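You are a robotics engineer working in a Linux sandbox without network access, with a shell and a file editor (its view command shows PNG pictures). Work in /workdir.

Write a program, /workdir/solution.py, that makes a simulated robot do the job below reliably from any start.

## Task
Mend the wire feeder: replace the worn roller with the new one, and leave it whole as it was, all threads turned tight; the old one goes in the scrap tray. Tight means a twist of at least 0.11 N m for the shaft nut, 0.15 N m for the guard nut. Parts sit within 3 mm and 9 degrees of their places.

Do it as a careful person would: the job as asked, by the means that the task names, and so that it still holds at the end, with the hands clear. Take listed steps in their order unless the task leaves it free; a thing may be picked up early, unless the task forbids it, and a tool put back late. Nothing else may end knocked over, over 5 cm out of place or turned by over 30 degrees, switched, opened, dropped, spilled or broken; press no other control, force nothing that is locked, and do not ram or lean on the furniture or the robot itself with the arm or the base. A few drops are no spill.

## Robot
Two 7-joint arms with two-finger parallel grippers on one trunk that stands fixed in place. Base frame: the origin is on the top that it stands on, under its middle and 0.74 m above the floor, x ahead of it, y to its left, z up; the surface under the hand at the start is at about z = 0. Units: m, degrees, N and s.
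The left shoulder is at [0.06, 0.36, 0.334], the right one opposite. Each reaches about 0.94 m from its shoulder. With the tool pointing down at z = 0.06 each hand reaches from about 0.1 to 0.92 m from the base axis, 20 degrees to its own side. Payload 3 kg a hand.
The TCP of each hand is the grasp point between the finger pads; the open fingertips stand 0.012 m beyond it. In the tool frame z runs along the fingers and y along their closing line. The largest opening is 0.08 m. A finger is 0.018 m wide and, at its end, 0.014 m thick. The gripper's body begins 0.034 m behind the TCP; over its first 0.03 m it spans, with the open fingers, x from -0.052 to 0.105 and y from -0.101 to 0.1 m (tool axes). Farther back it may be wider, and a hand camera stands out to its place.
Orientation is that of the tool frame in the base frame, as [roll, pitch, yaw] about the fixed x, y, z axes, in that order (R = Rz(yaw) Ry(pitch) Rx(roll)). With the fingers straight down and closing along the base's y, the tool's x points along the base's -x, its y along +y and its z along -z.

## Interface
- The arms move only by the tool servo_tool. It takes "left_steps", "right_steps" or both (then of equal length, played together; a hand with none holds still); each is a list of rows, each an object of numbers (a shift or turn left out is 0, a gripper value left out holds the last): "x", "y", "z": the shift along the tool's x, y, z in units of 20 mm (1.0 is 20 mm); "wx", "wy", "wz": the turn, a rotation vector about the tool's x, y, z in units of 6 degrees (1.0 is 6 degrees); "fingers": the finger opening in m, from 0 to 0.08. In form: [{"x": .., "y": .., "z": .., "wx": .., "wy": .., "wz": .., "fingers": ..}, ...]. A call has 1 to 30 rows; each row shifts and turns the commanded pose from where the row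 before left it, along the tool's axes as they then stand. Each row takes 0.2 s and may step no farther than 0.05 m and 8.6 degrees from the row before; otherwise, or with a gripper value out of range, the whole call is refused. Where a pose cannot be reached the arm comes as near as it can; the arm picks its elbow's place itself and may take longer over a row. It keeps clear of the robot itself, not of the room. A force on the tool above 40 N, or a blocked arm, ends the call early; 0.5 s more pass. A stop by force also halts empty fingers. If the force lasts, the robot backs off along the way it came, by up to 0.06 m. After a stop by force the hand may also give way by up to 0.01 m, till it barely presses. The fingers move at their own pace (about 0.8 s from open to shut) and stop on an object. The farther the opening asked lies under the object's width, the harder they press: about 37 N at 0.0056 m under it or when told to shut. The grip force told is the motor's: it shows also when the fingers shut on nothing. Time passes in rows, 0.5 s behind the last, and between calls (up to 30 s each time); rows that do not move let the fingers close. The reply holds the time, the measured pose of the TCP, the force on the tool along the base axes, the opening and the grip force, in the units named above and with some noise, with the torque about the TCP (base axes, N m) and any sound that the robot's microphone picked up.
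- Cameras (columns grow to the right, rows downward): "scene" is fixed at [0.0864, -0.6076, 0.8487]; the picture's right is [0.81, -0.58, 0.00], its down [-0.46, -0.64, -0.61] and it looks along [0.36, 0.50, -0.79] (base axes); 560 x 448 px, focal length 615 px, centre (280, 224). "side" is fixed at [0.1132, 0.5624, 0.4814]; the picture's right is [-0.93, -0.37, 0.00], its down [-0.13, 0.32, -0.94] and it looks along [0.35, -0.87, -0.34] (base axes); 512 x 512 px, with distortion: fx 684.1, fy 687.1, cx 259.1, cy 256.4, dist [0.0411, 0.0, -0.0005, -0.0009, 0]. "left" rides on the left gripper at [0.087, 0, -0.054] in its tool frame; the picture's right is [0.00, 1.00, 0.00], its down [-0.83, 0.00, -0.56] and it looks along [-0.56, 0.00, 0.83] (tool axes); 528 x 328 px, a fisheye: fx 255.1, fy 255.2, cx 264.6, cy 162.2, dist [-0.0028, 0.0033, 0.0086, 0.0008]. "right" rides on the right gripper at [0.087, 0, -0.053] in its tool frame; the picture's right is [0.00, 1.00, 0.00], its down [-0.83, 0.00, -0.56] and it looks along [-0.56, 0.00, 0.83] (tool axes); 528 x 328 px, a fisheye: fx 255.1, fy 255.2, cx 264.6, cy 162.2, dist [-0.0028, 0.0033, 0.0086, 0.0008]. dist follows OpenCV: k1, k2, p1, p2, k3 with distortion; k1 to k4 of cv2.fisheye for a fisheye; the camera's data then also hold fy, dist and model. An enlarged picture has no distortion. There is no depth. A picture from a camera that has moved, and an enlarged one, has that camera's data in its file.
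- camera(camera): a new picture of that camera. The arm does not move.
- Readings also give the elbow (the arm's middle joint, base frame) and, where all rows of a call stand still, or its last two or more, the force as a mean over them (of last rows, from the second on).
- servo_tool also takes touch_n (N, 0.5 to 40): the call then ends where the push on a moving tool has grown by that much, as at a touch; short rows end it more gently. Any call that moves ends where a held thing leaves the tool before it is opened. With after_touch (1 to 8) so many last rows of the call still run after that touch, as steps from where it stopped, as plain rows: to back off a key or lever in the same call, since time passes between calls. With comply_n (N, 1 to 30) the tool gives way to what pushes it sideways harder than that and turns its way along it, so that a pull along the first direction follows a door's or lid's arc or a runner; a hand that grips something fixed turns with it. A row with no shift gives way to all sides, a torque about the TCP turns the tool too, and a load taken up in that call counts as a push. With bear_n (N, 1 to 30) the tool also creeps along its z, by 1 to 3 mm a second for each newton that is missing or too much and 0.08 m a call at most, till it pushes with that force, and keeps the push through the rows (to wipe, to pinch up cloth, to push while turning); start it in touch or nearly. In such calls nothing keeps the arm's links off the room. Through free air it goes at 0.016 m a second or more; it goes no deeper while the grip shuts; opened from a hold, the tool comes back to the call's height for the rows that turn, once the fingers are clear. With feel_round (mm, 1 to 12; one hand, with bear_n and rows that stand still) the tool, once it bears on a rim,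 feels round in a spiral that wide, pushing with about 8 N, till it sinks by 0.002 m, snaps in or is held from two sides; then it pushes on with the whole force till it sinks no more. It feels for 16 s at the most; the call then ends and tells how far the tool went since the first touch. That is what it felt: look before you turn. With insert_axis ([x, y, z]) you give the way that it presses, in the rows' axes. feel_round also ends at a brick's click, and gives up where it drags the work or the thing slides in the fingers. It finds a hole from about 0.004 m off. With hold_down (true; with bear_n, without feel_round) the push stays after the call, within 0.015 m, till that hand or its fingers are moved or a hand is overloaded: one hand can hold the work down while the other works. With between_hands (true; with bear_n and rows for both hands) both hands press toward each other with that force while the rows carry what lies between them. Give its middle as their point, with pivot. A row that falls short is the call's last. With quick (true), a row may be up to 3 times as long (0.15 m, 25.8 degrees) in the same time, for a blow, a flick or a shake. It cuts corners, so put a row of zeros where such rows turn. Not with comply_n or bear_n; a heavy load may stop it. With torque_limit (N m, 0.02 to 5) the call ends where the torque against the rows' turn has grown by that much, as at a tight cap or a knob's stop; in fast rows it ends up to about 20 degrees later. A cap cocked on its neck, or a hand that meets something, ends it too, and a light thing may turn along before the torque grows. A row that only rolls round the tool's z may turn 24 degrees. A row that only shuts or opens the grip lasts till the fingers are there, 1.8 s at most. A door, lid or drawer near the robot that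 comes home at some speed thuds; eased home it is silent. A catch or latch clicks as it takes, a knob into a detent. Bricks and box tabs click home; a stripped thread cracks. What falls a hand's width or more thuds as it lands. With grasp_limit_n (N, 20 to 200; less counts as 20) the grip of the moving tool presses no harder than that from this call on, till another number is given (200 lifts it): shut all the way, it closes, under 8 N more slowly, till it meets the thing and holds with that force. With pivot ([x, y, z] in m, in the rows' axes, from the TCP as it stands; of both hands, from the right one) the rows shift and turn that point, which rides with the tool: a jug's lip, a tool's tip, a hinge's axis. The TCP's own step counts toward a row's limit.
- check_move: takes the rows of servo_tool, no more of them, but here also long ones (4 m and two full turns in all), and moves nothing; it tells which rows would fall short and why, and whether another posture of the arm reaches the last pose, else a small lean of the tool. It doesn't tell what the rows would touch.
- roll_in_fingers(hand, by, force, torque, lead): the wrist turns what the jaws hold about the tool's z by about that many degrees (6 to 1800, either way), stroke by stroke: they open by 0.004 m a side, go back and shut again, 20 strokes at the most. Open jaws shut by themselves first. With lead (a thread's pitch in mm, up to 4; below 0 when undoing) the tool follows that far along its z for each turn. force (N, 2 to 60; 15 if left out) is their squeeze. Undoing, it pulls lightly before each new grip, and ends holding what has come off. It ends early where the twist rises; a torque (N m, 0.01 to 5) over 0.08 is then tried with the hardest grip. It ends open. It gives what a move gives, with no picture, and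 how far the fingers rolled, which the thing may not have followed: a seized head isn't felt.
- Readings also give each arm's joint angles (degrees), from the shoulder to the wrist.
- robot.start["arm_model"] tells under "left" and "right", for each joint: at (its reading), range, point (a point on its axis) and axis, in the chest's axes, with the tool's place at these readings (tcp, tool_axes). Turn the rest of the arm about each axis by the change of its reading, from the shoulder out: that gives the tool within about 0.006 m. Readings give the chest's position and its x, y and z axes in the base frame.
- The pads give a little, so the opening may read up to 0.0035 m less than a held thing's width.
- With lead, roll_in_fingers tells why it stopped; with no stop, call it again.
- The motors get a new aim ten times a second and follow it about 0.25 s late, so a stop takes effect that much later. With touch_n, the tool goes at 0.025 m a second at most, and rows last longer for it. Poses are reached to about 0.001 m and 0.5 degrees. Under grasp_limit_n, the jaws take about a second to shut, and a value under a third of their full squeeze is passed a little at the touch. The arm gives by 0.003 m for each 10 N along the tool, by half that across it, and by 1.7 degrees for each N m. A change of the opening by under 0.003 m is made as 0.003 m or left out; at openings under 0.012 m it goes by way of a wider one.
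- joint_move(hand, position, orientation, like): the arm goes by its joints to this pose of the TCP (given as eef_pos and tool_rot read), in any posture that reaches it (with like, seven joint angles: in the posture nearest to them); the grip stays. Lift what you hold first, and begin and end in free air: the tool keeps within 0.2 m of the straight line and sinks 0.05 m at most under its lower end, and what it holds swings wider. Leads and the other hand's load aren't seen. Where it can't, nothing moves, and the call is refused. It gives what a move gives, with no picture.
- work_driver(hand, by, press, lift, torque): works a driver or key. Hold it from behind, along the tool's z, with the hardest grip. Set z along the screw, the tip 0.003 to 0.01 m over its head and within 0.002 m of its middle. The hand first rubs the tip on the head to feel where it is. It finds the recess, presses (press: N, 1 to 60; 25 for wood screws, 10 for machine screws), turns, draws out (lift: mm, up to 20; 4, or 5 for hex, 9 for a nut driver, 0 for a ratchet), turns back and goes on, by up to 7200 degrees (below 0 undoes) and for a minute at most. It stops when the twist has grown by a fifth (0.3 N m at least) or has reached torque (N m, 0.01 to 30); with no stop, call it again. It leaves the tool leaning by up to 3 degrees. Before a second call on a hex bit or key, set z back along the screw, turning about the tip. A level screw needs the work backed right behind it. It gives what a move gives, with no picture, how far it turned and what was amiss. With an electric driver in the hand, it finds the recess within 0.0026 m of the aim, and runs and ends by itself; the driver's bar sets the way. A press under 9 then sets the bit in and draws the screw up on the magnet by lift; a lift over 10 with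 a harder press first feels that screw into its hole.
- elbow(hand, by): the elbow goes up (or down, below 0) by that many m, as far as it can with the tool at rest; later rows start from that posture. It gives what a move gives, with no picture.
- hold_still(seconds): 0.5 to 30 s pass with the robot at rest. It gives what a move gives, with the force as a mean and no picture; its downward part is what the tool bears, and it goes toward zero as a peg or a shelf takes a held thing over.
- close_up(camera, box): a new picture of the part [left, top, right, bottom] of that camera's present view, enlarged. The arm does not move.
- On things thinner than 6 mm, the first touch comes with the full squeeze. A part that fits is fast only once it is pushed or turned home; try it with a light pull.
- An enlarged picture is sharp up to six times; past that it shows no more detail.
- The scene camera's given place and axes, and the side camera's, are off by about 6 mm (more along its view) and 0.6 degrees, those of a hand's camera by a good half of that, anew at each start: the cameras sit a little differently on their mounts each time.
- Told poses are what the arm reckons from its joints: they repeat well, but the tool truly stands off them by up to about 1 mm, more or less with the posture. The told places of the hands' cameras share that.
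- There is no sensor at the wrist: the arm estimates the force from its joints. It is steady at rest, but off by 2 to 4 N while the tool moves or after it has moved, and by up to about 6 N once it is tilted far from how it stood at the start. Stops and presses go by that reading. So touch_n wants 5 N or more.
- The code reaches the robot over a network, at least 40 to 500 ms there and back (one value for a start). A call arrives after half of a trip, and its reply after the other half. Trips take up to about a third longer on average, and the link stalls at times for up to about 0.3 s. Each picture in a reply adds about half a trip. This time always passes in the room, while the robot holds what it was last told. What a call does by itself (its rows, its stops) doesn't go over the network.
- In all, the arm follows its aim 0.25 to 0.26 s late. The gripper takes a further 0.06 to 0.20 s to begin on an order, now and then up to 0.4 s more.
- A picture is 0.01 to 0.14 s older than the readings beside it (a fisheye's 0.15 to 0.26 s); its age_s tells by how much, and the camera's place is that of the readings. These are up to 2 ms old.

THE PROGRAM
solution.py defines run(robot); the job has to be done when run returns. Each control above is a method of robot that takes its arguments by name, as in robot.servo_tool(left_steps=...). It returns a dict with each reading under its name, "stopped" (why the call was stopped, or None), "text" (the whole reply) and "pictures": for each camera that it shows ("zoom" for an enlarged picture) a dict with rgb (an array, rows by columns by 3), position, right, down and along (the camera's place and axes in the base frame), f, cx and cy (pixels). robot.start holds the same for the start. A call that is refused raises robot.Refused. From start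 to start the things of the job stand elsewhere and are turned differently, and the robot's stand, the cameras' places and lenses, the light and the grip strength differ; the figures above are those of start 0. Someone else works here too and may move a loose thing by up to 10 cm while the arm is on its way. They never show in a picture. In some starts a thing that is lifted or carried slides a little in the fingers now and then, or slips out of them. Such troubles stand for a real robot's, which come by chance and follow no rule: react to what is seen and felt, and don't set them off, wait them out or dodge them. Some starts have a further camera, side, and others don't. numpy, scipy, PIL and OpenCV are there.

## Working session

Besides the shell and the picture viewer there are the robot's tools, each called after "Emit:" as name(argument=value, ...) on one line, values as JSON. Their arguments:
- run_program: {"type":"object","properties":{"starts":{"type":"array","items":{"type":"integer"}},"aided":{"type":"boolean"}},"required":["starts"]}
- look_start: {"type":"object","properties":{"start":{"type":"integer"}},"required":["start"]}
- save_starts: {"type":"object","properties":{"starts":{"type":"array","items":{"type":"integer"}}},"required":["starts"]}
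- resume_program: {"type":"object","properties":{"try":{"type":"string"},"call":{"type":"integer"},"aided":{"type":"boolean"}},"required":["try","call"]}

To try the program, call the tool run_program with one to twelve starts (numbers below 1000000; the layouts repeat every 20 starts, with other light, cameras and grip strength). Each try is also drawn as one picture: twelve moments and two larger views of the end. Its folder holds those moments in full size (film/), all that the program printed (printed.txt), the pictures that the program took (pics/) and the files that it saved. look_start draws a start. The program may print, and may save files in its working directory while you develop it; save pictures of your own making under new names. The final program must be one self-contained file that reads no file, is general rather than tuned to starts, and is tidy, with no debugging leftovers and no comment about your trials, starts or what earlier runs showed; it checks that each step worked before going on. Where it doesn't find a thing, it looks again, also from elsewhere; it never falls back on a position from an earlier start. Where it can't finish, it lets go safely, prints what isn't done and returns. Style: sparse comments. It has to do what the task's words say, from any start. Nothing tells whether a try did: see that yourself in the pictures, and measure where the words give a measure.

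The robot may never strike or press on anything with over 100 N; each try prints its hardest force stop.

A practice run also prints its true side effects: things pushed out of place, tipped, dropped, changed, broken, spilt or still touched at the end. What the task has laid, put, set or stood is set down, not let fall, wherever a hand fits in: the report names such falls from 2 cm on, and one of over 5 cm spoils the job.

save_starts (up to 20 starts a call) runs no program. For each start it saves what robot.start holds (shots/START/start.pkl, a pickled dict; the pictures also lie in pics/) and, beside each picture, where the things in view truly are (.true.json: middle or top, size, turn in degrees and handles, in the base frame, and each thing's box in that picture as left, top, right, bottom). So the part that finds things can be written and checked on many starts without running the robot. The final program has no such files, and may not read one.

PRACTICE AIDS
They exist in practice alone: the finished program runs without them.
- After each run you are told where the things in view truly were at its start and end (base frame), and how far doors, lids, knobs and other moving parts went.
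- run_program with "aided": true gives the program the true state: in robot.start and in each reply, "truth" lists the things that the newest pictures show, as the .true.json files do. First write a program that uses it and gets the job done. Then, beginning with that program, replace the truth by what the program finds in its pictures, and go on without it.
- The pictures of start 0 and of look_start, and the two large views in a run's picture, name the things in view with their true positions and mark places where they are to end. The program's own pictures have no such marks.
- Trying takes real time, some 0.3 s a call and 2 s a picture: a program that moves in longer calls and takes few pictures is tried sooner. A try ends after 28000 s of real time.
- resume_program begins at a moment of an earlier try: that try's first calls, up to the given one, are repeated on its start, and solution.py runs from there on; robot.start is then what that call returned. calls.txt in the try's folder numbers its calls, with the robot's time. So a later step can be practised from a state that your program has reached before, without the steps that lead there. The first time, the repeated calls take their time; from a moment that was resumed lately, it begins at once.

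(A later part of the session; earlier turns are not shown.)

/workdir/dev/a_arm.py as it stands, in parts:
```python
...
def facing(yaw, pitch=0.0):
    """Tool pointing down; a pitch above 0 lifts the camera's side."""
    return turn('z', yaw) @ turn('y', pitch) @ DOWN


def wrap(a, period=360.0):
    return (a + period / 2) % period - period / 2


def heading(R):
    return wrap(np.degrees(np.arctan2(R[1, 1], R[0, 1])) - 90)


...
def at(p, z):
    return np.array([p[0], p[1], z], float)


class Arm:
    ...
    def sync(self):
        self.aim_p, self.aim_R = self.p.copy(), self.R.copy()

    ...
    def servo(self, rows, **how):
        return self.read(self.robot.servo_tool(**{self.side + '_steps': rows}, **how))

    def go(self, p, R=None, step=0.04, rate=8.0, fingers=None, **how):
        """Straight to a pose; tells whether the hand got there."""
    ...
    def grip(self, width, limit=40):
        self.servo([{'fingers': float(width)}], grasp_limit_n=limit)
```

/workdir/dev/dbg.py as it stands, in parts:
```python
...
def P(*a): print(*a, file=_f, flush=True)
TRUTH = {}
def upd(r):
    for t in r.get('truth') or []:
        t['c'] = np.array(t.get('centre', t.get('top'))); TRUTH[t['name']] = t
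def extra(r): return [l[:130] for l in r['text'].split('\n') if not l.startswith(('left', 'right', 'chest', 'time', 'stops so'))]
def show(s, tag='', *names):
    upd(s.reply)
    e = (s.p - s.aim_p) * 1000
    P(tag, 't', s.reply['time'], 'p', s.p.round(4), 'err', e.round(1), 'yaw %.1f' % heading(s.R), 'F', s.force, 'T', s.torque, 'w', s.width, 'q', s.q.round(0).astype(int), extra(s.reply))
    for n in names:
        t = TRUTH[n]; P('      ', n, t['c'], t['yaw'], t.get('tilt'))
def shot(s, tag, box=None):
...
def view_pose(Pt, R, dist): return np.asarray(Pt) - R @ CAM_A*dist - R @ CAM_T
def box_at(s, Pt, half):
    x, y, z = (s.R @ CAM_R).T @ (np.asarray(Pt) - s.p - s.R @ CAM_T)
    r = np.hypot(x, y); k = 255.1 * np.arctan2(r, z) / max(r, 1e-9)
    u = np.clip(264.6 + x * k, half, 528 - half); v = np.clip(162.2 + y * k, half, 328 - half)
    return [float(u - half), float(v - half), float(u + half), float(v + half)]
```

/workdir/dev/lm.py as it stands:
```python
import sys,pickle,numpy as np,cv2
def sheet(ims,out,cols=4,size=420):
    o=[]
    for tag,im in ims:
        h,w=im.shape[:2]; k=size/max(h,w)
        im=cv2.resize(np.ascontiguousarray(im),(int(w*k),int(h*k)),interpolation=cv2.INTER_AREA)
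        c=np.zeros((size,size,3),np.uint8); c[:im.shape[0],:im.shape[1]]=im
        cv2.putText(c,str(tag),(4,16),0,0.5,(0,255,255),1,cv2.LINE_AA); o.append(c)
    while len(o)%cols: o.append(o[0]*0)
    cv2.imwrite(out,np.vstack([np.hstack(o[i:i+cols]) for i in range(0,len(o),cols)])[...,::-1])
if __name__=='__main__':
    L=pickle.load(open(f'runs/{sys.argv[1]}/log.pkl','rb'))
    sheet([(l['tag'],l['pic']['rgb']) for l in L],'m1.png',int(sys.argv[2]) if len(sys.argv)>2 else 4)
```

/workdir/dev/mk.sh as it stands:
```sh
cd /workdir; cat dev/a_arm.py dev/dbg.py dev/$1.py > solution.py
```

Emit:
resume_program(try="017_start0", call=304, aided=true)

```text
start 0: the program ran to its end; ended at 1676 s after 396 calls; force stops 0; side effects: none; picture: runs/019_start0/film.png
truly, at the start (base frame, m): new roller middle [0.288, -0.252, 0.008], turned 86.0 degrees; shaft collar middle [0.368, -0.13, 0.069], turned -90.0 degrees; pressure yoke middle [0.395, -0.13, 0.06], turned -90.0 degrees; roller guard middle [0.368, -0.13, 0.106], turned -90.0 degrees; shaft nut middle [0.368, -0.13, 0.082], turned -90.0 degrees; guard nut middle [0.368, -0.178, 0.109], turned -90.0 degrees; worn roller middle [0.368, -0.13, 0.057], turned -90.0 degrees; scrap top [0.377, -0.346, 0.004], turned -15.0 degrees; spool nut middle [0.38, 0.0, 0.098], turned -90.0 degrees; wire spool middle [0.38, 0.0, 0.068], turned -90.0 degrees; feeder leaflet middle [0.623, -0.209, 0.133], turned -88.0 degrees; scrap tray middle [0.377, -0.346, 0.015], turned -15.0 degrees
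truly, at the end (base frame, m): new roller middle [0.368, -0.13, 0.057], turned 90.0 degrees; shaft collar middle [0.368, -0.13, 0.069], turned -90.0 degrees; pressure yoke middle [0.394, -0.13, 0.06], turned -90.0 degrees; roller guard middle [0.368, -0.129, 0.106], turned -90.0 degrees; shaft nut middle [0.368, -0.13, 0.082], turned -90.0 degrees; guard nut middle [0.368, -0.178, 0.108], turned -125.0 degrees; worn roller middle [0.377, -0.346, 0.012], turned -90.0 degrees; scrap top [0.377, -0.346, 0.004], turned -15.0 degrees; spool nut middle [0.38, 0.0, 0.098], turned -90.0 degrees; wire spool middle [0.38, 0.0, 0.068], turned -90.0 degrees; scrap tray middle [0.377, -0.346, 0.015], turned -15.0 degrees; feeder leaflet middle [0.623, -0.209, 0.133], turned -88.0 degrees
```

```bash
cd /workdir && cat runs/019_start0/log.txt
```

```text
0.5 [0.03, 0.03, 0.03, 0.03, 0.03, 0.02, 0.02, 0.03, 0.02, 0.0]
3 [0.04, 0.02, 0.02, 0.02, 0.03, 0.01, 0.01, 0.02, 0.02, 0.02]
time: 1199.6
left_eef_pos: [0.3672, -0.1777, 0.1183]
left_tool_rot: [-179.8, -0.1, -149.9]
left_ft_force: [-0.4, 0.2, 0.1]
left_mean force: [-0.38, 0.14, 0.15]
left_wrist_torque: [-0.13, -0.39, 0.02]
left_grip_width: 0.0377
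left_grasp_force: 0.1
left_joint angles: [-64.8, -52.7, 117.9, 108.1, 56.9, 57.0, 56.7]
left_elbow: [0.009, 0.0799, 0.495]
right_eef_pos: [0.2997, -0.6204, 0.3799]
right_tool_rot: [-179.9, 0.0, -180.0]
right_ft_force: [1.8, 1.2, -1.2]
right_mean force: [1.8, 1.2, -1.24]
right_wrist_torque: [-0.29, 0.06, 0.0]
right_grip_width: 0.08
right_grasp_force: 0.0
right_joint angles: [-23.5, -39.5, -20.0, 145.9, -13.3, 72.2, -35.0]
right_elbow: [-0.081, -0.3299, 0.6269]
chest position: [0.0, 0.0001, 0.3341]
chest axes: [[1.0, 0.0, 0.0], [0.0, 1.0, 0.0], [0.0, 0.0, 1.0]]
grip 0.0235 37.4 [-0.09 -0.36 -0.06]
10/102/0.08 -10/82/0.09 -30/62/-0.06 -50/41/-0.09 -70/22/-0.06 -90/1/-0.03 -110/-19/-0.01 -130/-39/0.07 -150/-59/-0.14 -154/-63/-0.01 [ 0.368 -0.178  0.109] 0.0235
open [-0.06 -0.16 -0.01]
-63.0
grip 0.0238 36.7 [-0.08 -0.34  0.05]
18/-67/-0.08 14/-71/-0.08 10/-76/-0.04 6/-80/-0.04 2/-84/0.09 -2/-89/-0.03 -6/-93/0.07 -10/-97/0.02 -14/-101/0.06 -18/-105/0.02 -22/-109/0.19 -26/-113/0.03 -30/-116/0.20 -34/-118/0.18 -38/-118/0.11 -42/-119/0.10 -46/-119/0.12 -50/-119/-0.06 -54/-119/0.06 -58/-118/0.09 -62/-119/0.15 -66/-119/0.12 -70/-120/0.08 -74/-120/0.24 -78/-120/-0.03 -82/-120/-0.10 -86/-120/-0.21 -90/-119/0.01 -93/-120/0.09 -98/-120/0.13 -102/-120/0.10 -106/-120/0.04 -110/-120/-0.02 -114/-120/-0.03 -118/-120/-0.00 -122/-120/0.06 -125/-121/0.17 -130/-121/0.07 -134/-121/0.12 -138/-122/0.10 -142/-122/-0.11 -146/-122/0.08 -150/-121/-0.04 [ 0.368 -0.178  0.108] 0.0235
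open [ 0.06 -0.3  -0.05]
-121.0
grip 0.0238 36.6 [-0.06 -0.17  0.12]
18/-121/0.20 14/-122/0.12 10/-122/0.02 6/-122/0.27 2/-121/0.07 -2/-121/0.07 -6/-121/0.21 -10/-122/0.17 -14/-122/0.09 -18/-122/0.09 -22/-122/0.09 -26/-122/-0.03 -30/-122/0.02 -34/-122/0.09 -38/-122/0.12 -42/-123/0.21 -46/-123/0.09 -50/-123/0.19 -54/-123/0.07 -58/-123/-0.02 -62/-123/0.22 -66/-123/0.10 -70/-123/0.35 -74/-124/0.12 -78/-124/0.12 -82/-124/0.07 -86/-124/0.04 -90/-124/0.01 -94/-124/0.23 -98/-124/0.25 -101/-124/0.07 -106/-124/0.16 -110/-124/0.08 -114/-124/0.15 -118/-124/-0.11 -122/-124/-0.02 -126/-124/0.23 -130/-125/0.35 -134/-125/0.18 -138/-125/0.07 -142/-125/0.11 -146/-125/0.03 -150/-125/-0.09 [ 0.368 -0.178  0.108] 0.0238
open [ 0.02 -0.17  0.07]
-125.0
```

```bash
cd /workdir && cat > dev/e7.py <<'E'
def run(robot):
    upd(robot.start)
    L = Arm(robot, 'left')
    name, z = ('shaft nut', 0.092) if L.p[2] < 0.11 else ('guard nut', 0.118)
    L.go(at(L.p, z)); c = L.aim_p.copy()
    L.go(c, facing(-20)); L.go(c, facing(40)); L.go(c, facing(30))
    L.grip(0, 200); upd(L.reply)
    d = (TRUTH[name]['yaw'] + 40) % 360
    L.servo([{'wz': d / 60}] * 10); L.sync(); L.grip(0.036); L.go(c, facing(-40)); L.go(c, facing(40)); L.go(c, facing(30)); L.grip(0, 200)
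    for tq in (0.05, 0.05, 0.1, 0.1, 0.1, 0.15, 0.15, 0.15, 0.2, 0.2, 0.2, 0.25, 0.25, 0.3, 0.3, 0.4, 0.4, 0.5, 0.5, 0.7, 1.0):
        h0 = heading(L.R); t0 = L.torque[2]
        L.servo([{'wz': 1.5 / 6}] * 30, torque_limit=tq); upd(L.reply)
        P(tq, 'turned %.1f' % wrap(h0 - heading(L.R)), 'nut', TRUTH[name]['yaw'], 'T', t0, L.torque[2], L.width, [e[:60] for e in extra(L.reply)])
        L.sync(); L.grip(0.036); P('     open', L.torque[2])
        if heading(L.R) < -90: L.go(c, facing(40)); L.go(c, facing(30))
        L.grip(0, 200)
E
bash dev/mk.sh e7
```

```text
(no output)
```

Emit:
resume_program(try="017_start0", call=304, aided=true)

```text
start 0: the program ran to its end; ended at 1296 s after 78 calls; force stops 0; side effects: wf guard nut is still touched; picture: runs/020_start0/film.png
truly, at the start (base frame, m): new roller middle [0.288, -0.252, 0.008], turned 86.0 degrees; shaft collar middle [0.368, -0.13, 0.069], turned -90.0 degrees; pressure yoke middle [0.395, -0.13, 0.06], turned -90.0 degrees; roller guard middle [0.368, -0.13, 0.106], turned -90.0 degrees; shaft nut middle [0.368, -0.13, 0.082], turned -90.0 degrees; guard nut middle [0.368, -0.178, 0.109], turned -90.0 degrees; worn roller middle [0.368, -0.13, 0.057], turned -90.0 degrees; scrap top [0.377, -0.346, 0.004], turned -15.0 degrees; spool nut middle [0.38, 0.0, 0.098], turned -90.0 degrees; wire spool middle [0.38, 0.0, 0.068], turned -90.0 degrees; feeder leaflet middle [0.623, -0.209, 0.133], turned -88.0 degrees; scrap tray middle [0.377, -0.346, 0.015], turned -15.0 degrees
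truly, at the end (base frame, m): new roller middle [0.368, -0.13, 0.057], turned 90.0 degrees; shaft collar middle [0.368, -0.13, 0.069], turned -90.0 degrees; pressure yoke middle [0.394, -0.13, 0.06], turned -90.0 degrees; roller guard middle [0.368, -0.129, 0.106], turned -90.0 degrees; shaft nut middle [0.368, -0.13, 0.082], turned -90.0 degrees; guard nut middle [0.368, -0.178, 0.108], turned -125.0 degrees; worn roller middle [0.377, -0.346, 0.012], turned -90.0 degrees; scrap top [0.377, -0.346, 0.004], turned -15.0 degrees; spool nut middle [0.38, 0.0, 0.098], turned -90.0 degrees; wire spool middle [0.38, 0.0, 0.068], turned -90.0 degrees; scrap tray middle [0.377, -0.346, 0.015], turned -15.0 degrees; feeder leaflet middle [0.623, -0.209, 0.133], turned -88.0 degrees
```

Emit:
resume_program(try="017_start0", call=220, aided=true)

```text
start 0: the program ran to its end; ended at 1011 s after 79 calls; force stops 0; side effects: wf knob is still touched; wf yoke is still touched; picture: runs/021_start0/film.png
truly, at the start (base frame, m): new roller middle [0.288, -0.252, 0.008], turned 86.0 degrees; shaft collar middle [0.368, -0.13, 0.069], turned -90.0 degrees; pressure yoke middle [0.395, -0.13, 0.06], turned -90.0 degrees; roller guard middle [0.368, -0.13, 0.106], turned -90.0 degrees; shaft nut middle [0.368, -0.13, 0.082], turned -90.0 degrees; guard nut middle [0.368, -0.178, 0.109], turned -90.0 degrees; worn roller middle [0.368, -0.13, 0.057], turned -90.0 degrees; scrap top [0.377, -0.346, 0.004], turned -15.0 degrees; spool nut middle [0.38, 0.0, 0.098], turned -90.0 degrees; wire spool middle [0.38, 0.0, 0.068], turned -90.0 degrees; feeder leaflet middle [0.623, -0.209, 0.133], turned -88.0 degrees; scrap tray middle [0.377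, -0.346, 0.015], turned -15.0 degrees
truly, at the end (base frame, m): new roller middle [0.368, -0.13, 0.057], turned 90.0 degrees; shaft collar middle [0.368, -0.13, 0.069], turned -90.0 degrees; pressure yoke middle [0.299, -0.619, 0.359], turned -90.0 degrees; roller guard middle [0.172, -0.09, 0.011], turned -90.0 degrees; shaft nut middle [0.368, -0.13, 0.082], turned -91.0 degrees; guard nut middle [0.22, -0.001, 0.01], turned -90.0 degrees; worn roller middle [0.377, -0.346, 0.012], turned -90.0 degrees; scrap top [0.377, -0.346, 0.004], turned -15.0 degrees; spool nut middle [0.38, 0.0, 0.098], turned -90.0 degrees; wire spool middle [0.38, 0.0, 0.068], turned -90.0 degrees; scrap tray middle [0.377, -0.346, 0.015], turned -15.0 degrees; feeder leaflet middle [0.623, -0.209, 0.133], turned -88.0 degrees
```

```bash
cd /workdir && for r in 020 021; do paste - - < runs/${r}_start0/log.txt; echo; done
```

```text
0.05 turned 0.6 nut -41.0 T -0.05 -0.03 0.0241 ['stopped in row 2 (left hand): the torque grew by the amount ']	     open -0.01
0.05 turned 2.9 nut -44.0 T 0.0 -0.05 0.0241 ['stopped in row 3 (left hand): the torque grew by the amount ']	     open -0.02
0.1 turned 3.0 nut -47.0 T -0.01 0.03 0.0241 ['stopped in row 4 (left hand): the torque grew by the amount ']	     open 0.16
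0.1 turned 44.6 nut -91.0 T 0.13 0.07 0.0241 []	     open 0.05
0.1 turned 1.2 nut -92.0 T 0.05 -0.02 0.0241 ['stopped in row 3 (left hand): the torque grew by the amount ']	     open -0.08
0.15 turned 1.5 nut -94.0 T -0.09 -0.13 0.0241 ['stopped in row 3 (left hand): the torque grew by the amount ']	     open -0.04
0.15 turned 1.8 nut -95.0 T -0.06 0.0 0.0241 ['stopped in row 3 (left hand): the torque grew by the amount ']	     open -0.13
0.15 turned 2.3 nut -96.0 T -0.12 0.03 0.0238 ['stopped in row 3 (left hand): the torque grew by the amount ']	     open 0.04
0.2 turned 17.6 nut -105.0 T 0.04 -0.04 0.0235 ['stopped in row 13 (left hand): the torque grew by the amount']	     open 0.01
0.2 turned 2.1 nut -107.0 T 0.06 -0.13 0.0235 ['stopped in row 3 (left hand): the torque grew by the amount ']	     open -0.03
0.2 turned 0.6 nut -108.0 T -0.02 -0.12 0.0235 ['stopped in row 3 (left hand): the torque grew by the amount ']	     open -0.05
0.25 turned 3.3 nut -110.0 T -0.03 -0.07 0.0235 ['stopped in row 3 (left hand): the torque grew by the amount ']	     open -0.04
0.25 turned 3.0 nut -112.0 T -0.02 0.01 0.0235 ['stopped in row 3 (left hand): the torque grew by the amount ']	     open -0.01
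0.3 turned 1.0 nut -114.0 T 0.02 0.03 0.0235 ['stopped in row 3 (left hand): the torque grew by the amount ']	     open 0.09
0.3 turned 44.5 nut -119.0 T 0.1 0.17 0.0241 []	     open -0.01
0.4 turned 2.4 nut -119.0 T -0.02 -0.03 0.0235 ['stopped in row 3 (left hand): the torque grew by the amount ']	     open -0.1
0.4 turned 0.5 nut -119.0 T -0.03 0.09 0.0235 ['stopped in row 3 (left hand): the torque grew by the amount ']	     open -0.05
0.5 turned 44.8 nut -121.0 T 0.05 0.22 0.0241 []	     open 0.11
0.5 turned 44.8 nut -122.0 T 0.12 0.12 0.0235 []	     open -0.05
0.7 turned 44.4 nut -124.0 T 0.02 0.19 0.0241 []	     open 0.01
1.0 turned 44.4 nut -125.0 T -0.02 0.3 0.0241 []	     open 0.07

0.05 turned 1.2 nut -41.0 T -0.12 -0.07 0.0229 ['stopped in row 3 (left hand): the torque grew by the amount ']	     open -0.08
0.05 turned 3.2 nut -44.0 T -0.05 -0.02 0.0229 ['stopped in row 4 (left hand): the torque grew by the amount ']	     open 0.02
0.1 turned 32.4 nut -76.0 T 0.03 -0.1 0.0229 ['stopped in row 23 (left hand): the torque grew by the amount']	     open 0.01
0.1 turned 0.3 nut -76.0 T 0.01 -0.13 0.0229 ['stopped in row 2 (left hand): the torque grew by the amount ']	     open -0.03
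0.1 turned 0.3 nut -77.0 T -0.03 -0.09 0.0229 ['stopped in row 2 (left hand): the torque grew by the amount ']	     open 0.01
0.15 turned 6.0 nut -82.0 T 0.02 -0.13 0.0229 ['stopped in row 5 (left hand): the torque grew by the amount ']	     open -0.02
0.15 turned 0.3 nut -82.0 T -0.01 -0.22 0.0229 ['stopped in row 2 (left hand): the torque grew by the amount ']	     open -0.14
0.15 turned 0.9 nut -81.0 T -0.14 -0.1 0.0229 ['stopped in row 3 (left hand): the torque grew by the amount ']	     open -0.08
0.2 turned 4.8 nut -81.0 T -0.08 -0.09 0.0226 ['stopped in row 5 (left hand): the torque grew by the amount ']	     open -0.02
0.2 turned 6.7 nut -86.0 T -0.11 -0.18 0.0226 ['stopped in row 7 (left hand): the torque grew by the amount ']	     open 0.02
0.2 turned 0.9 nut -87.0 T 0.04 -0.2 0.0226 ['stopped in row 3 (left hand): the torque grew by the amount ']	     open 0.05
0.25 turned 7.2 nut -91.0 T 0.02 0.11 0.0226 ['stopped in row 6 (left hand): the torque grew by the amount ']	     open 0.05
0.25 turned 0.3 nut -90.0 T 0.08 -0.08 0.0226 ['stopped in row 2 (left hand): the torque grew by the amount ']	     open -0.07
0.3 turned 0.5 nut -90.0 T -0.07 -0.01 0.0226 ['stopped in row 3 (left hand): the torque grew by the amount ']	     open 0.01
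0.3 turned 0.5 nut -90.0 T 0.14 -0.05 0.0226 ['stopped in row 3 (left hand): the torque grew by the amount ']	     open -0.02
0.4 turned 44.6 nut -91.0 T 0.03 0.11 0.0229 []	     open -0.02
0.4 turned 44.4 nut -91.0 T -0.02 0.27 0.0226 []	     open -0.11
0.5 turned 4.1 nut -91.0 T -0.03 0.25 0.0226 ['stopped in row 4 (left hand): the torque grew by the amount ']	     open 0.05
0.5 turned 44.5 nut -91.0 T 0.08 0.15 0.0229 []	     open 0.02
0.7 turned 44.5 nut -91.0 T 0.05 0.41 0.0226 []	     open -0.02
1.0 turned 45.0 nut -91.0 T 0.12 0.06 0.0229 []	     open -0.09
```

```bash
cd /workdir && cat > dev/e7.py <<'E'
def run(robot):
    upd(robot.start)
    L = Arm(robot, 'left')
    P(robot.start['truth'][:2])
    c = at(L.p, 0.118)
    for z in (0.118, 0.114):
        L.go(at(c, z)); L.go(at(c, z), facing(heading(L.R) + 5)); L.grip(0, 200)
        out = []
        for k in range(14):
            L.go(L.aim_p + [0, 0, 0.001], step=0.0005); out.append('%.1f/%.0f' % (L.p[2] * 1000, L.force[2]))
            if L.reply['stopped']: break
        P('pull', out); L.grip(0.036)
    for z, rate in ((0.118, 3), (0.114, 3), (0.114, 10), (0.122, 3)):
        L.go(at(c, z), facing(-60)); L.go(at(c, z), facing(40)); L.go(at(c, z), facing(30)); L.grip(0, 200)
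        out = []; W = []
        for k in range(24):
            L.servo([{'wz': rate / 6}] + [{'z': 0.0}]); upd(L.reply); out.append(L.torque[2]); W.append(L.width)
            if L.q[6] < -150: break
        P(z, rate, 'mean %.3f' % np.mean(out), out and np.array(out), W, TRUTH['guard nut']['yaw'], extra(L.reply))
        L.sync(); L.grip(0.036)
    out = []
    L.go(at(c, z), facing(-60)); L.go(at(c, z), facing(40)); L.go(at(c, z), facing(30))
    for k in range(24):
        L.servo([{'wz': 3 / 6}] + [{'z': 0.0}]); out.append(L.torque[2])
    P('free', np.mean(out), np.std(out)); L.sync()
    L.go(at(c, 0.116)); L.grip(0, 200); out = []
    for k in range(24):
        L.servo([{'wz': -2 / 6}] + [{'z': 0.0}]); upd(L.reply); out.append('%d/%.2f' % (TRUTH['guard nut']['yaw'], L.torque[2]))
    P('undo', out)
E
bash dev/mk.sh e7
```

```text
(no output)
```

Emit:
resume_program(try="017_start0", call=305, aided=true)

```text
start 0: the program ran to its end; ended at 1463 s after 204 calls; force stops 0; side effects: wf guard nut is still touched; picture: runs/022_start0/film.png
truly, at the start (base frame, m): new roller middle [0.288, -0.252, 0.008], turned 86.0 degrees; shaft collar middle [0.368, -0.13, 0.069], turned -90.0 degrees; pressure yoke middle [0.395, -0.13, 0.06], turned -90.0 degrees; roller guard middle [0.368, -0.13, 0.106], turned -90.0 degrees; shaft nut middle [0.368, -0.13, 0.082], turned -90.0 degrees; guard nut middle [0.368, -0.178, 0.109], turned -90.0 degrees; worn roller middle [0.368, -0.13, 0.057], turned -90.0 degrees; scrap top [0.377, -0.346, 0.004], turned -15.0 degrees; spool nut middle [0.38, 0.0, 0.098], turned -90.0 degrees; wire spool middle [0.38, 0.0, 0.068], turned -90.0 degrees; feeder leaflet middle [0.623, -0.209,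 0.133], turned -88.0 degrees; scrap tray middle [0.377, -0.346, 0.015], turned -15.0 degrees
truly, at the end (base frame, m): new roller middle [0.368, -0.13, 0.057], turned 90.0 degrees; shaft collar middle [0.368, -0.13, 0.069], turned -90.0 degrees; pressure yoke middle [0.394, -0.13, 0.06], turned -90.0 degrees; roller guard middle [0.368, -0.129, 0.106], turned -90.0 degrees; shaft nut middle [0.368, -0.13, 0.082], turned -90.0 degrees; guard nut middle [0.368, -0.178, 0.108], turned -122.0 degrees; worn roller middle [0.377, -0.346, 0.012], turned -90.0 degrees; scrap top [0.377, -0.346, 0.004], turned -15.0 degrees; spool nut middle [0.38, 0.0, 0.098], turned -90.0 degrees; wire spool middle [0.38, 0.0, 0.068], turned -90.0 degrees; scrap tray middle [0.377, -0.346, 0.015], turned -15.0 degrees; feeder leaflet middle [0.623, -0.209, 0.133], turned -88.0 degrees
```

```bash
cd /workdir && cat runs/022_start0/log.txt
```

```text
[{'name': 'new roller', 'centre': [0.368, -0.13, 0.057], 'size': [0.038, 0.038, 0.016], 'yaw': 90.0, 'tilt': 0, 'foot_top_z': [0.049, 0.065], 'c': array([ 0.368, -0.13 ,  0.057])}, {'name': 'shaft collar', 'centre': [0.368, -0.13, 0.069], 'size': [0.016, 0.016, 0.008], 'yaw': -90.0, 'tilt': 0, 'foot_top_z': [0.065, 0.073], 'c': array([ 0.368, -0.13 ,  0.069])}]
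pull ['118.0/1', '118.1/-1', '118.1/-4', '118.1/-4', '118.1/-8', '118.1/-11', '118.5/-13', '119.4/-13', '120.4/-17', '121.4/-16', '122.0/-17', '123.1/-17', '124.0/-16', '124.7/-16']
pull ['118.5/-1', '118.5/-6', '118.5/-8', '118.5/-9', '118.5/-11', '118.8/-14', '120.1/-14', '120.4/-14', '121.8/-17', '122.3/-17', '123.9/-17', '124.4/-17', '125.5/-17', '126.3/-17']
0.118 3 mean 0.132 [ 0.29  0.09  0.02  0.2   0.02 -0.05  0.07  0.16  0.12  0.16  0.21  0.22
  0.08  0.17  0.16  0.13  0.05 -0.09  0.15  0.17  0.23  0.2   0.21  0.2 ] [0.0238, 0.0241, 0.0241, 0.0241, 0.0238, 0.0238, 0.0235, 0.0235, 0.0235, 0.0235, 0.0238, 0.0238, 0.0238, 0.0241, 0.0241, 0.0238, 0.0238, 0.0235, 0.0235, 0.0235, 0.0235, 0.0238, 0.0238, 0.0241] -119.0 []
0.114 3 mean 0.150 [ 0.44  0.28  0.04  0.18  0.06 -0.02  0.12 -0.03  0.07  0.25  0.22  0.31
  0.24  0.14  0.04  0.06  0.18  0.1  -0.06  0.04  0.29  0.26  0.28  0.12] [0.0238, 0.0238, 0.0241, 0.0241, 0.0241, 0.0241, 0.0241, 0.0238, 0.0238, 0.0238, 0.0238, 0.0238, 0.0241, 0.0241, 0.0241, 0.0241, 0.0241, 0.0238, 0.0238, 0.0238, 0.0238, 0.0238, 0.0238, 0.0241] -122.0 []
0.114 10 mean 0.120 [ 0.32  0.04  0.18  0.11 -0.02  0.01  0.22  0.14  0.12  0.23  0.01 -0.16
  0.18  0.11  0.02  0.38  0.04  0.02  0.15  0.18  0.05  0.28  0.15] [0.0241, 0.0241, 0.0238, 0.0241, 0.0241, 0.0238, 0.0238, 0.0241, 0.0235, 0.0238, 0.0241, 0.0235, 0.0238, 0.0241, 0.0235, 0.0238, 0.0241, 0.0235, 0.0238, 0.0241, 0.0235, 0.0238, 0.0241] -125.0 []
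0.122 3 mean 0.168 [-0.03  0.13  0.31  0.3   0.1   0.24  0.27  0.11 -0.05  0.12  0.09  0.17
  0.28  0.41  0.38  0.08  0.14  0.03  0.1   0.03  0.15  0.12  0.19  0.37] [0.0235, 0.0235, 0.0235, 0.0238, 0.0238, 0.0241, 0.0241, 0.0241, 0.0238, 0.0235, 0.0235, 0.0235, 0.0235, 0.0238, 0.0238, 0.0241, 0.0241, 0.0241, 0.0238, 0.0235, 0.0235, 0.0235, 0.0235, 0.0235] -126.0 []
free -0.0020833333333333324 0.05171872377474999
undo ['-126/0.17', '-126/0.24', '-126/0.01', '-126/-0.33', '-126/-0.09', '-126/-0.34', '-125/-0.14', '-125/-0.12', '-125/0.15', '-124/-0.09', '-124/0.08', '-124/-0.11', '-124/-0.16', '-124/0.08', '-124/-0.12', '-124/0.04', '-124/0.20', '-124/0.01', '-124/0.08', '-124/-0.13', '-123/-0.21', '-123/-0.27', '-123/-0.34', '-122/0.06']
```

```bash
cd /workdir && python3 - <<'P'
import sys; sys.path.insert(0,'dev')
from lm import sheet
import pickle,numpy as np,cv2
ims=[]
for s in range(20):
    st=pickle.load(open(f'shots/{s}/start.pkl','rb'))
    ims.append((s,st['pictures']['scene']['rgb']))
sheet(ims,'m1.png',5,380)
ims=[]
import glob
from PIL import Image
for f in sorted(glob.glob('runs/011_start*/pics/003_left.png')):
    ims.append(np.array(Image.open(f).convert('RGB')))
W=np.vstack([np.hstack(ims[i:i+3]) for i in range(0,12,3)])
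cv2.imwrite('m2.png',W[...,::-1])
P
```

```text
Traceback (most recent call last):
  File "<stdin>", line 14, in <module>
ValueError: all the input array dimensions except for the concatenation axis must match exactly, but along dimension 1, the array at index 0 has size 1584 and the array at index 3 has size 528
```

View /workdir/m1.png

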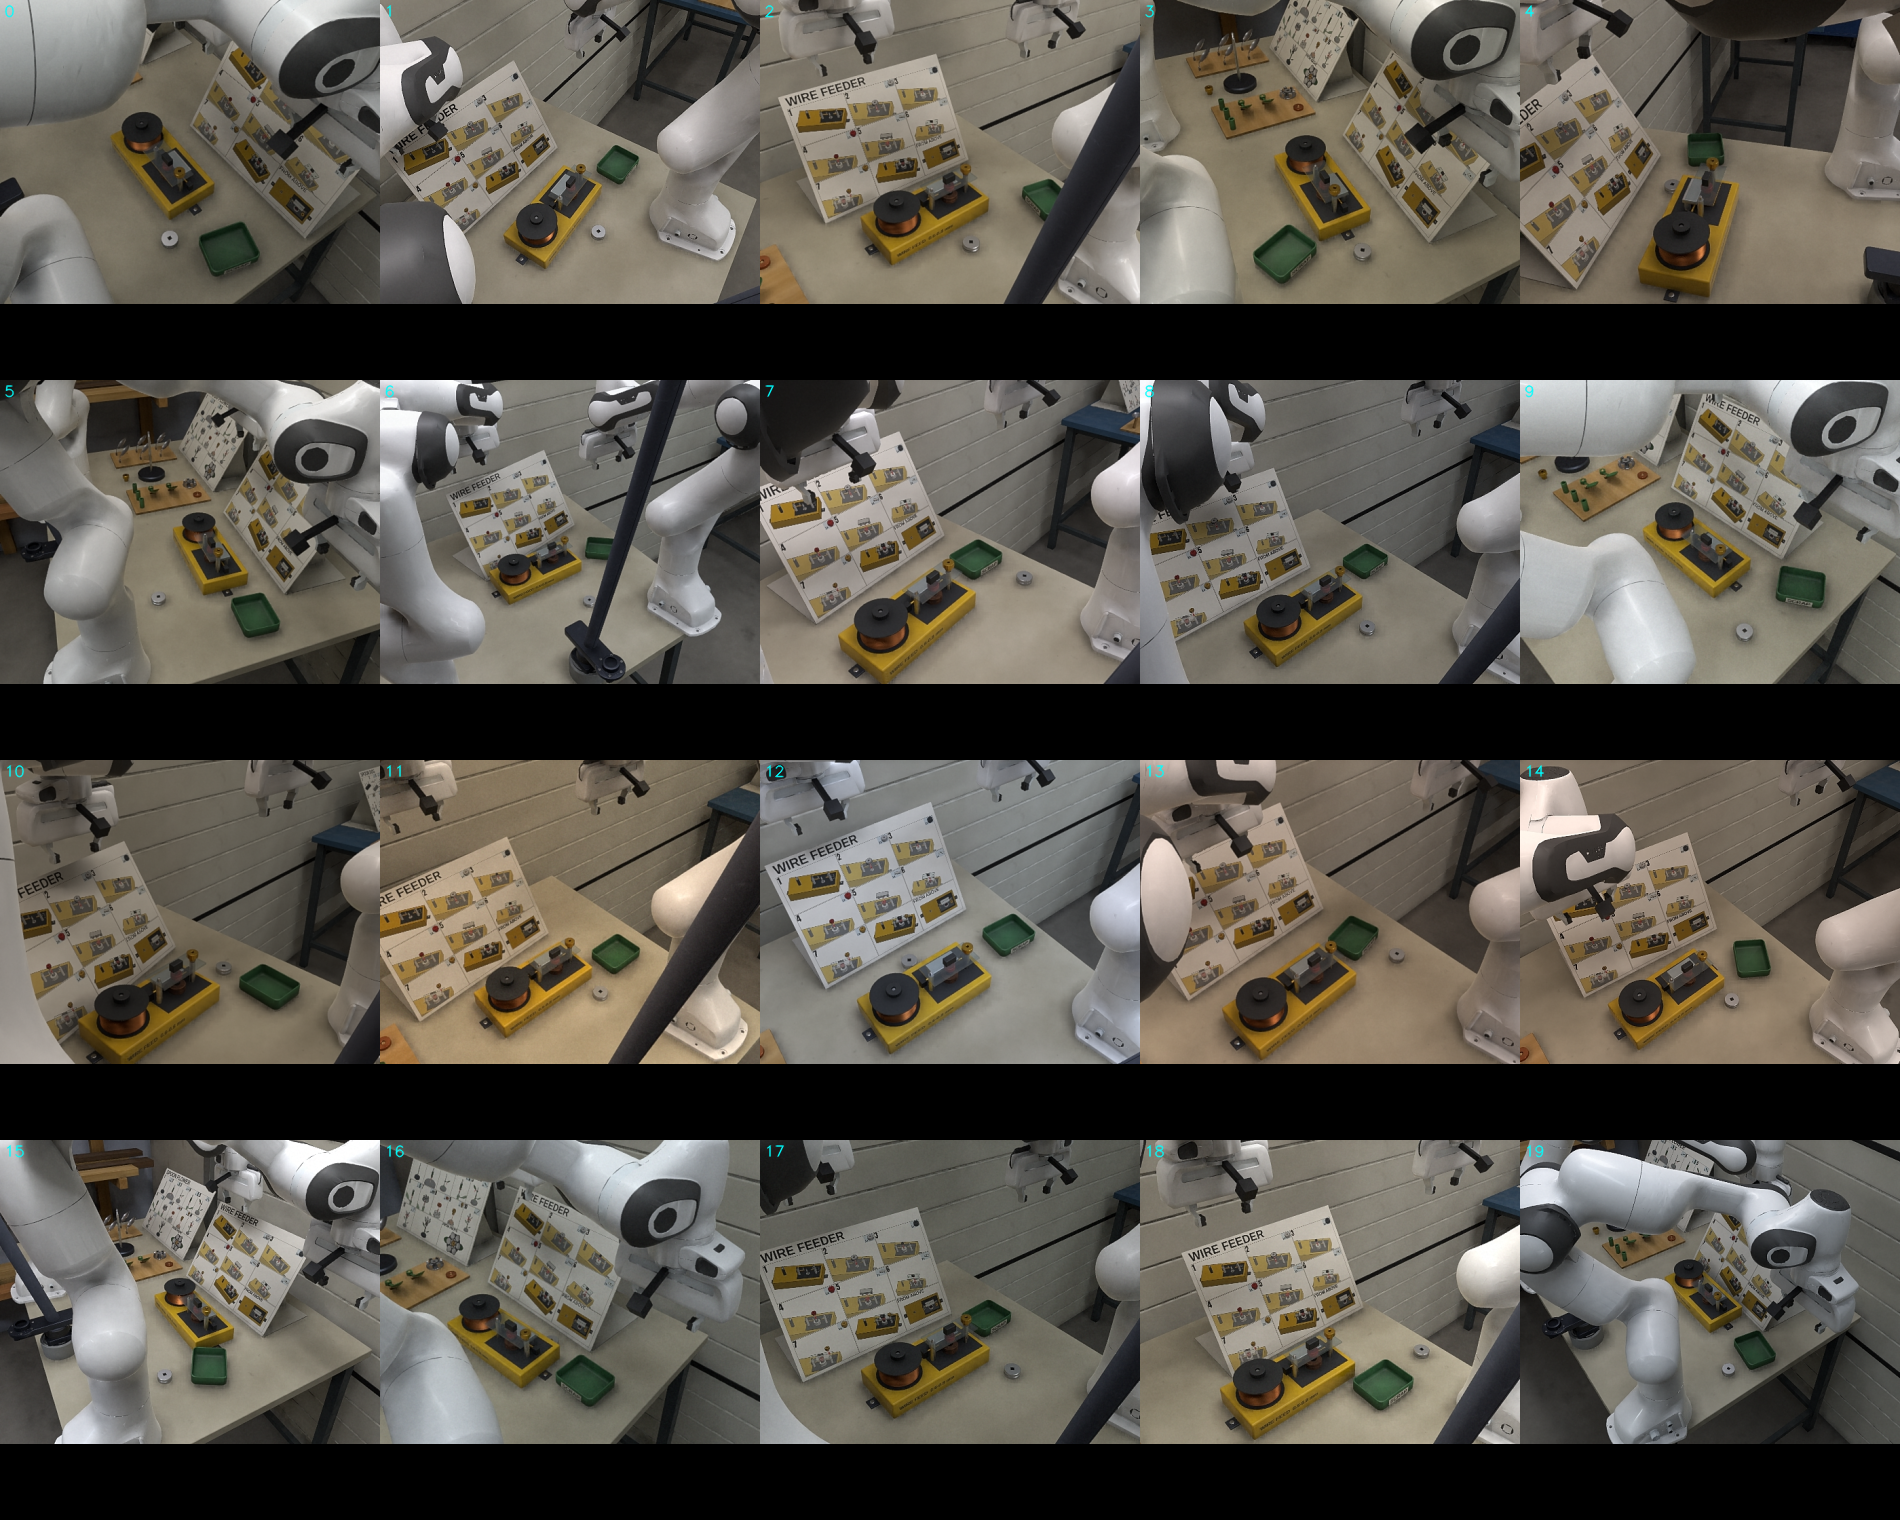

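View /workdir/m2.png

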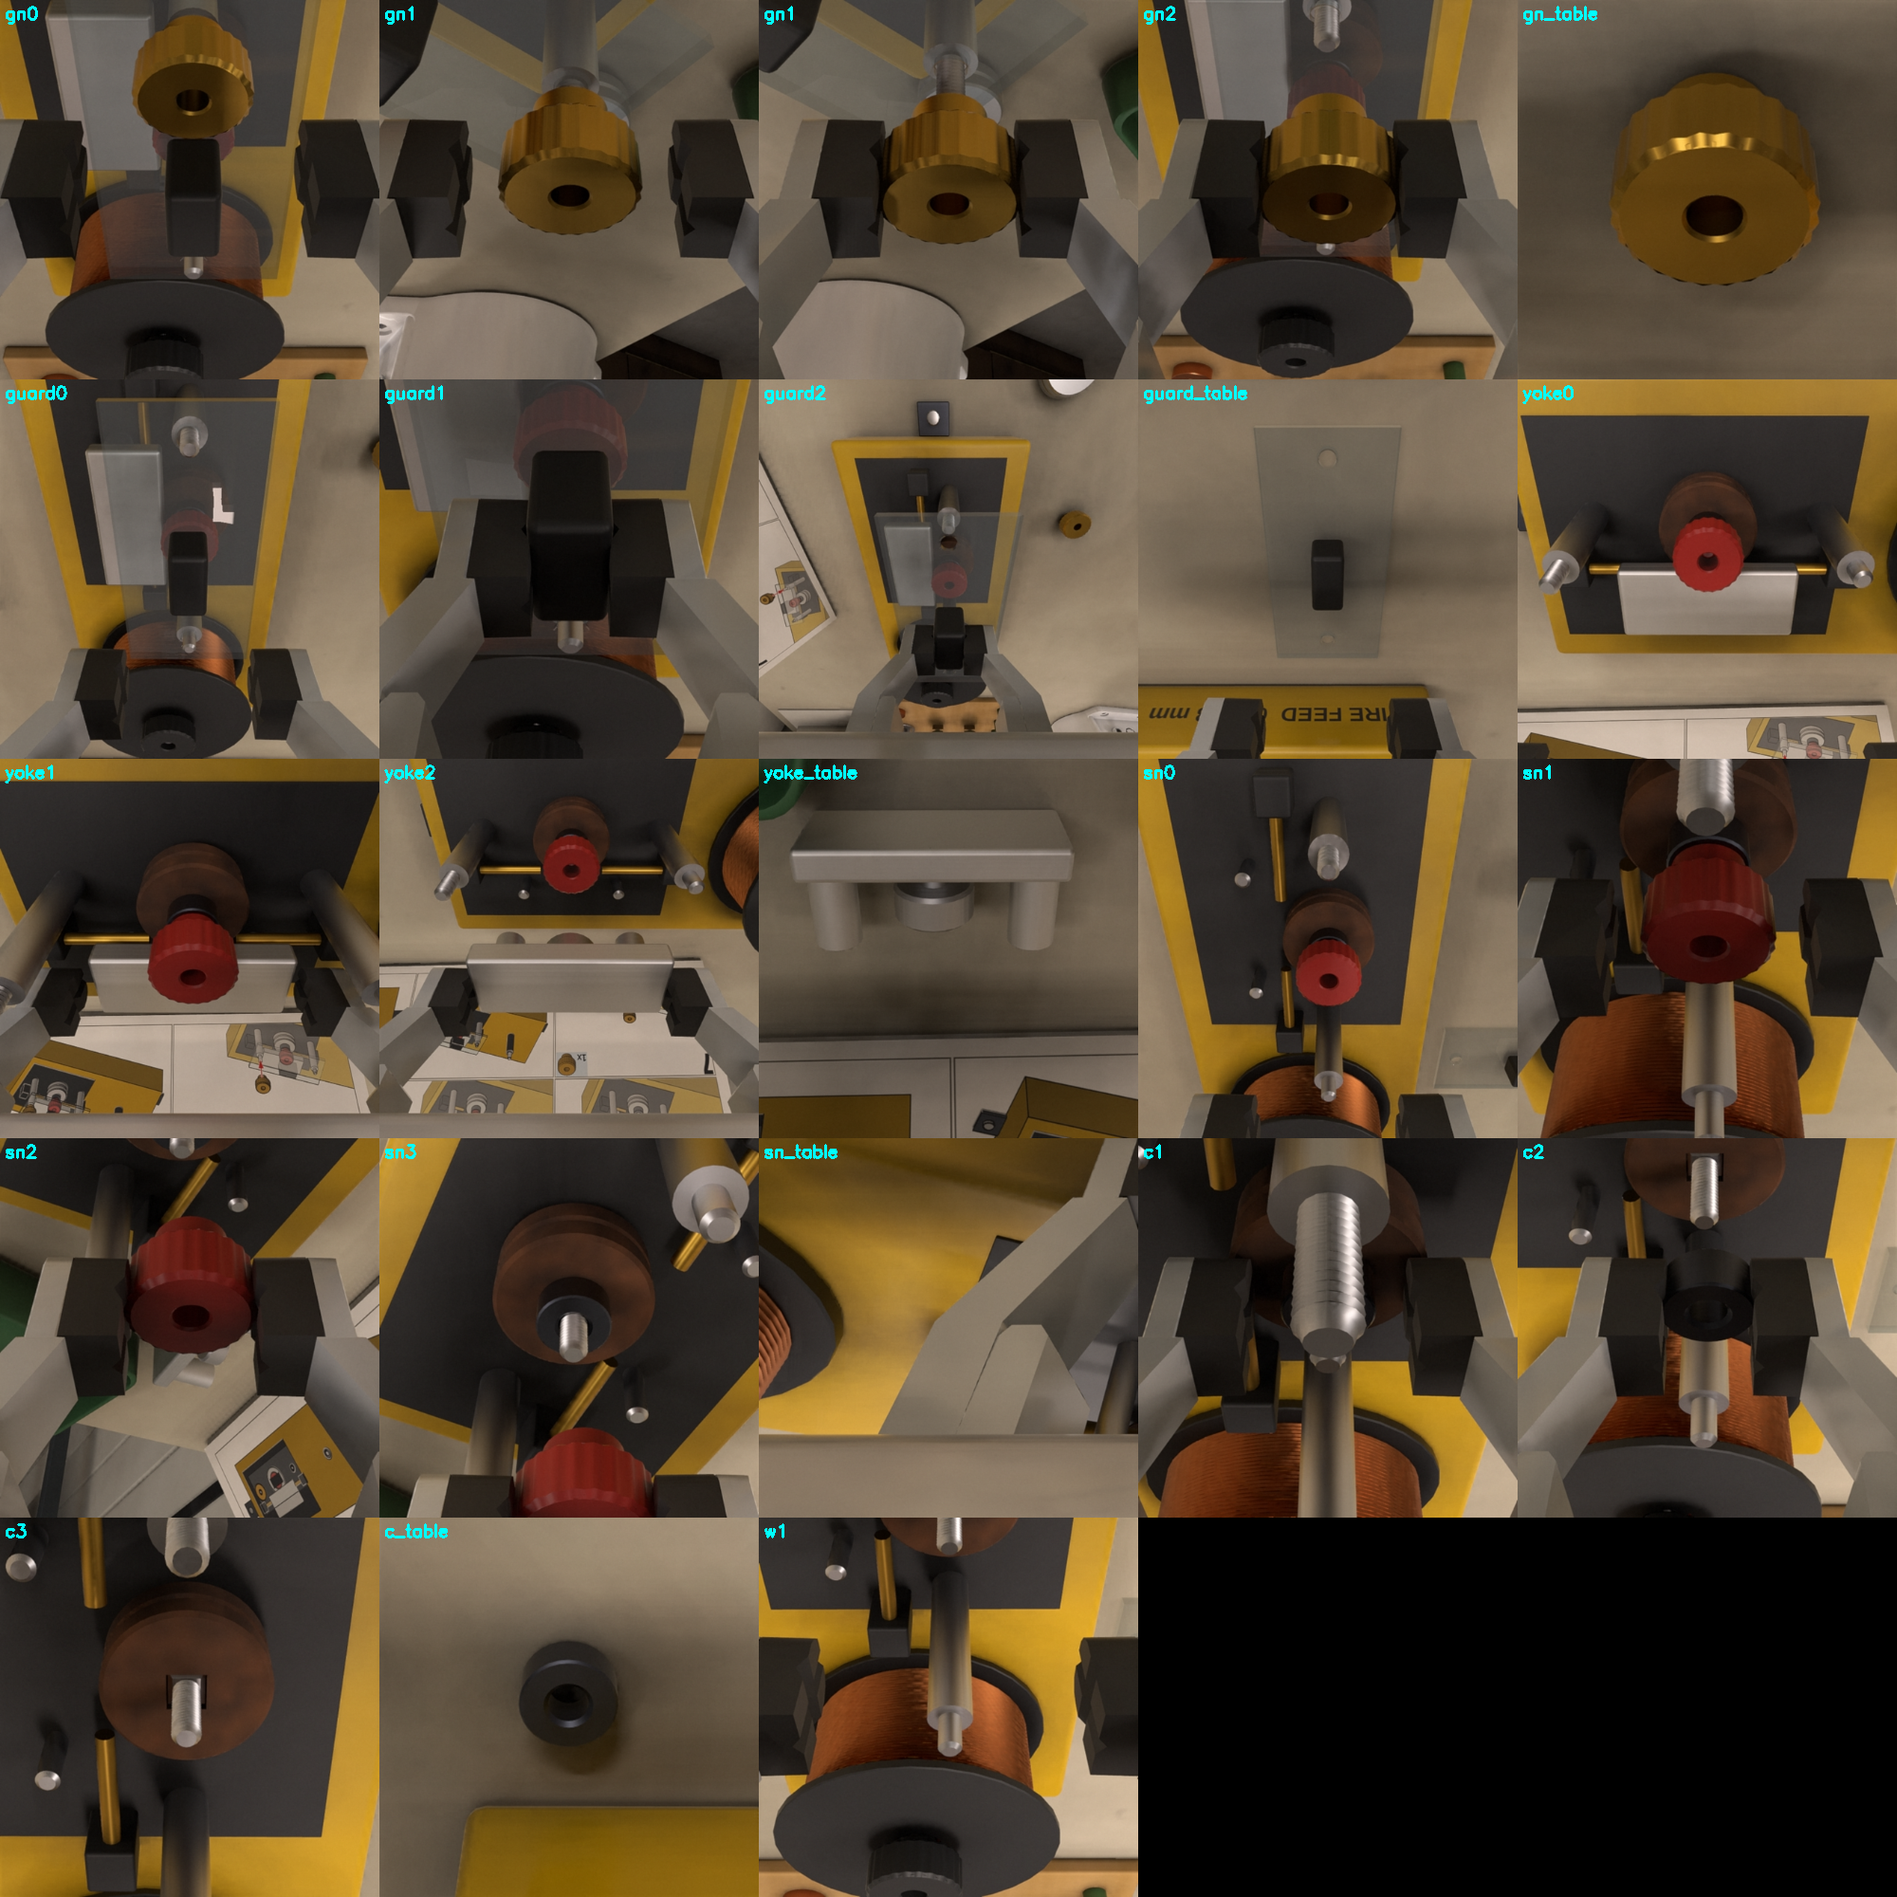

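```bash
cd /workdir && cat > dev/e8.py <<'E'
def run(robot):
    upd(robot.start)
    R = Arm(robot, 'right'); L = Arm(robot, 'left')
    R.go(at(R.p, max(R.p[2], 0.36))); R.go([0.30, -0.62, 0.38])
    L.go(at(L.p, max(L.p[2], 0.34)))
    for k, (p, yaw) in enumerate([((0.22, -0.15, 0.33), 0), ((0.33, 0.0, 0.33), -90), ((0.38, -0.15, 0.33), -180)]):
        L.go(p, facing(yaw)); robot.hold_still(seconds=0.5); shot(L, 'over%d' % k); show(L, 'over')
    S = TRUTH['shaft nut']['c'].copy(); C = at(S, 0.045) + [0.012, 0, 0]
    for yaw, pitch in ((-180, 10), (-90, 10), (0, 10)):
        Rv = facing(yaw, pitch); L.go(view_pose(C, Rv, 0.22), Rv); robot.hold_still(seconds=0.5); shot(L, 'deck%d' % yaw, box_at(L, C, 92)); show(L, 'deck')
    c = TRUTH['new roller']['c']
    for yaw, pitch in ((0, 25), (-90, 25)):
        Rv = facing(yaw, pitch); L.go(view_pose(c, Rv, 0.26), Rv); robot.hold_still(seconds=0.5); shot(L, 'roller%d' % yaw, box_at(L, c, 44)); show(L, 'roller')
    L.grip(0, 200); P('grip', L.reply['left_grasp_force']); R.grip(0, 200); P('grip', R.reply['right_grasp_force'])
E
bash dev/mk.sh e8
```

```text
(no output)
```

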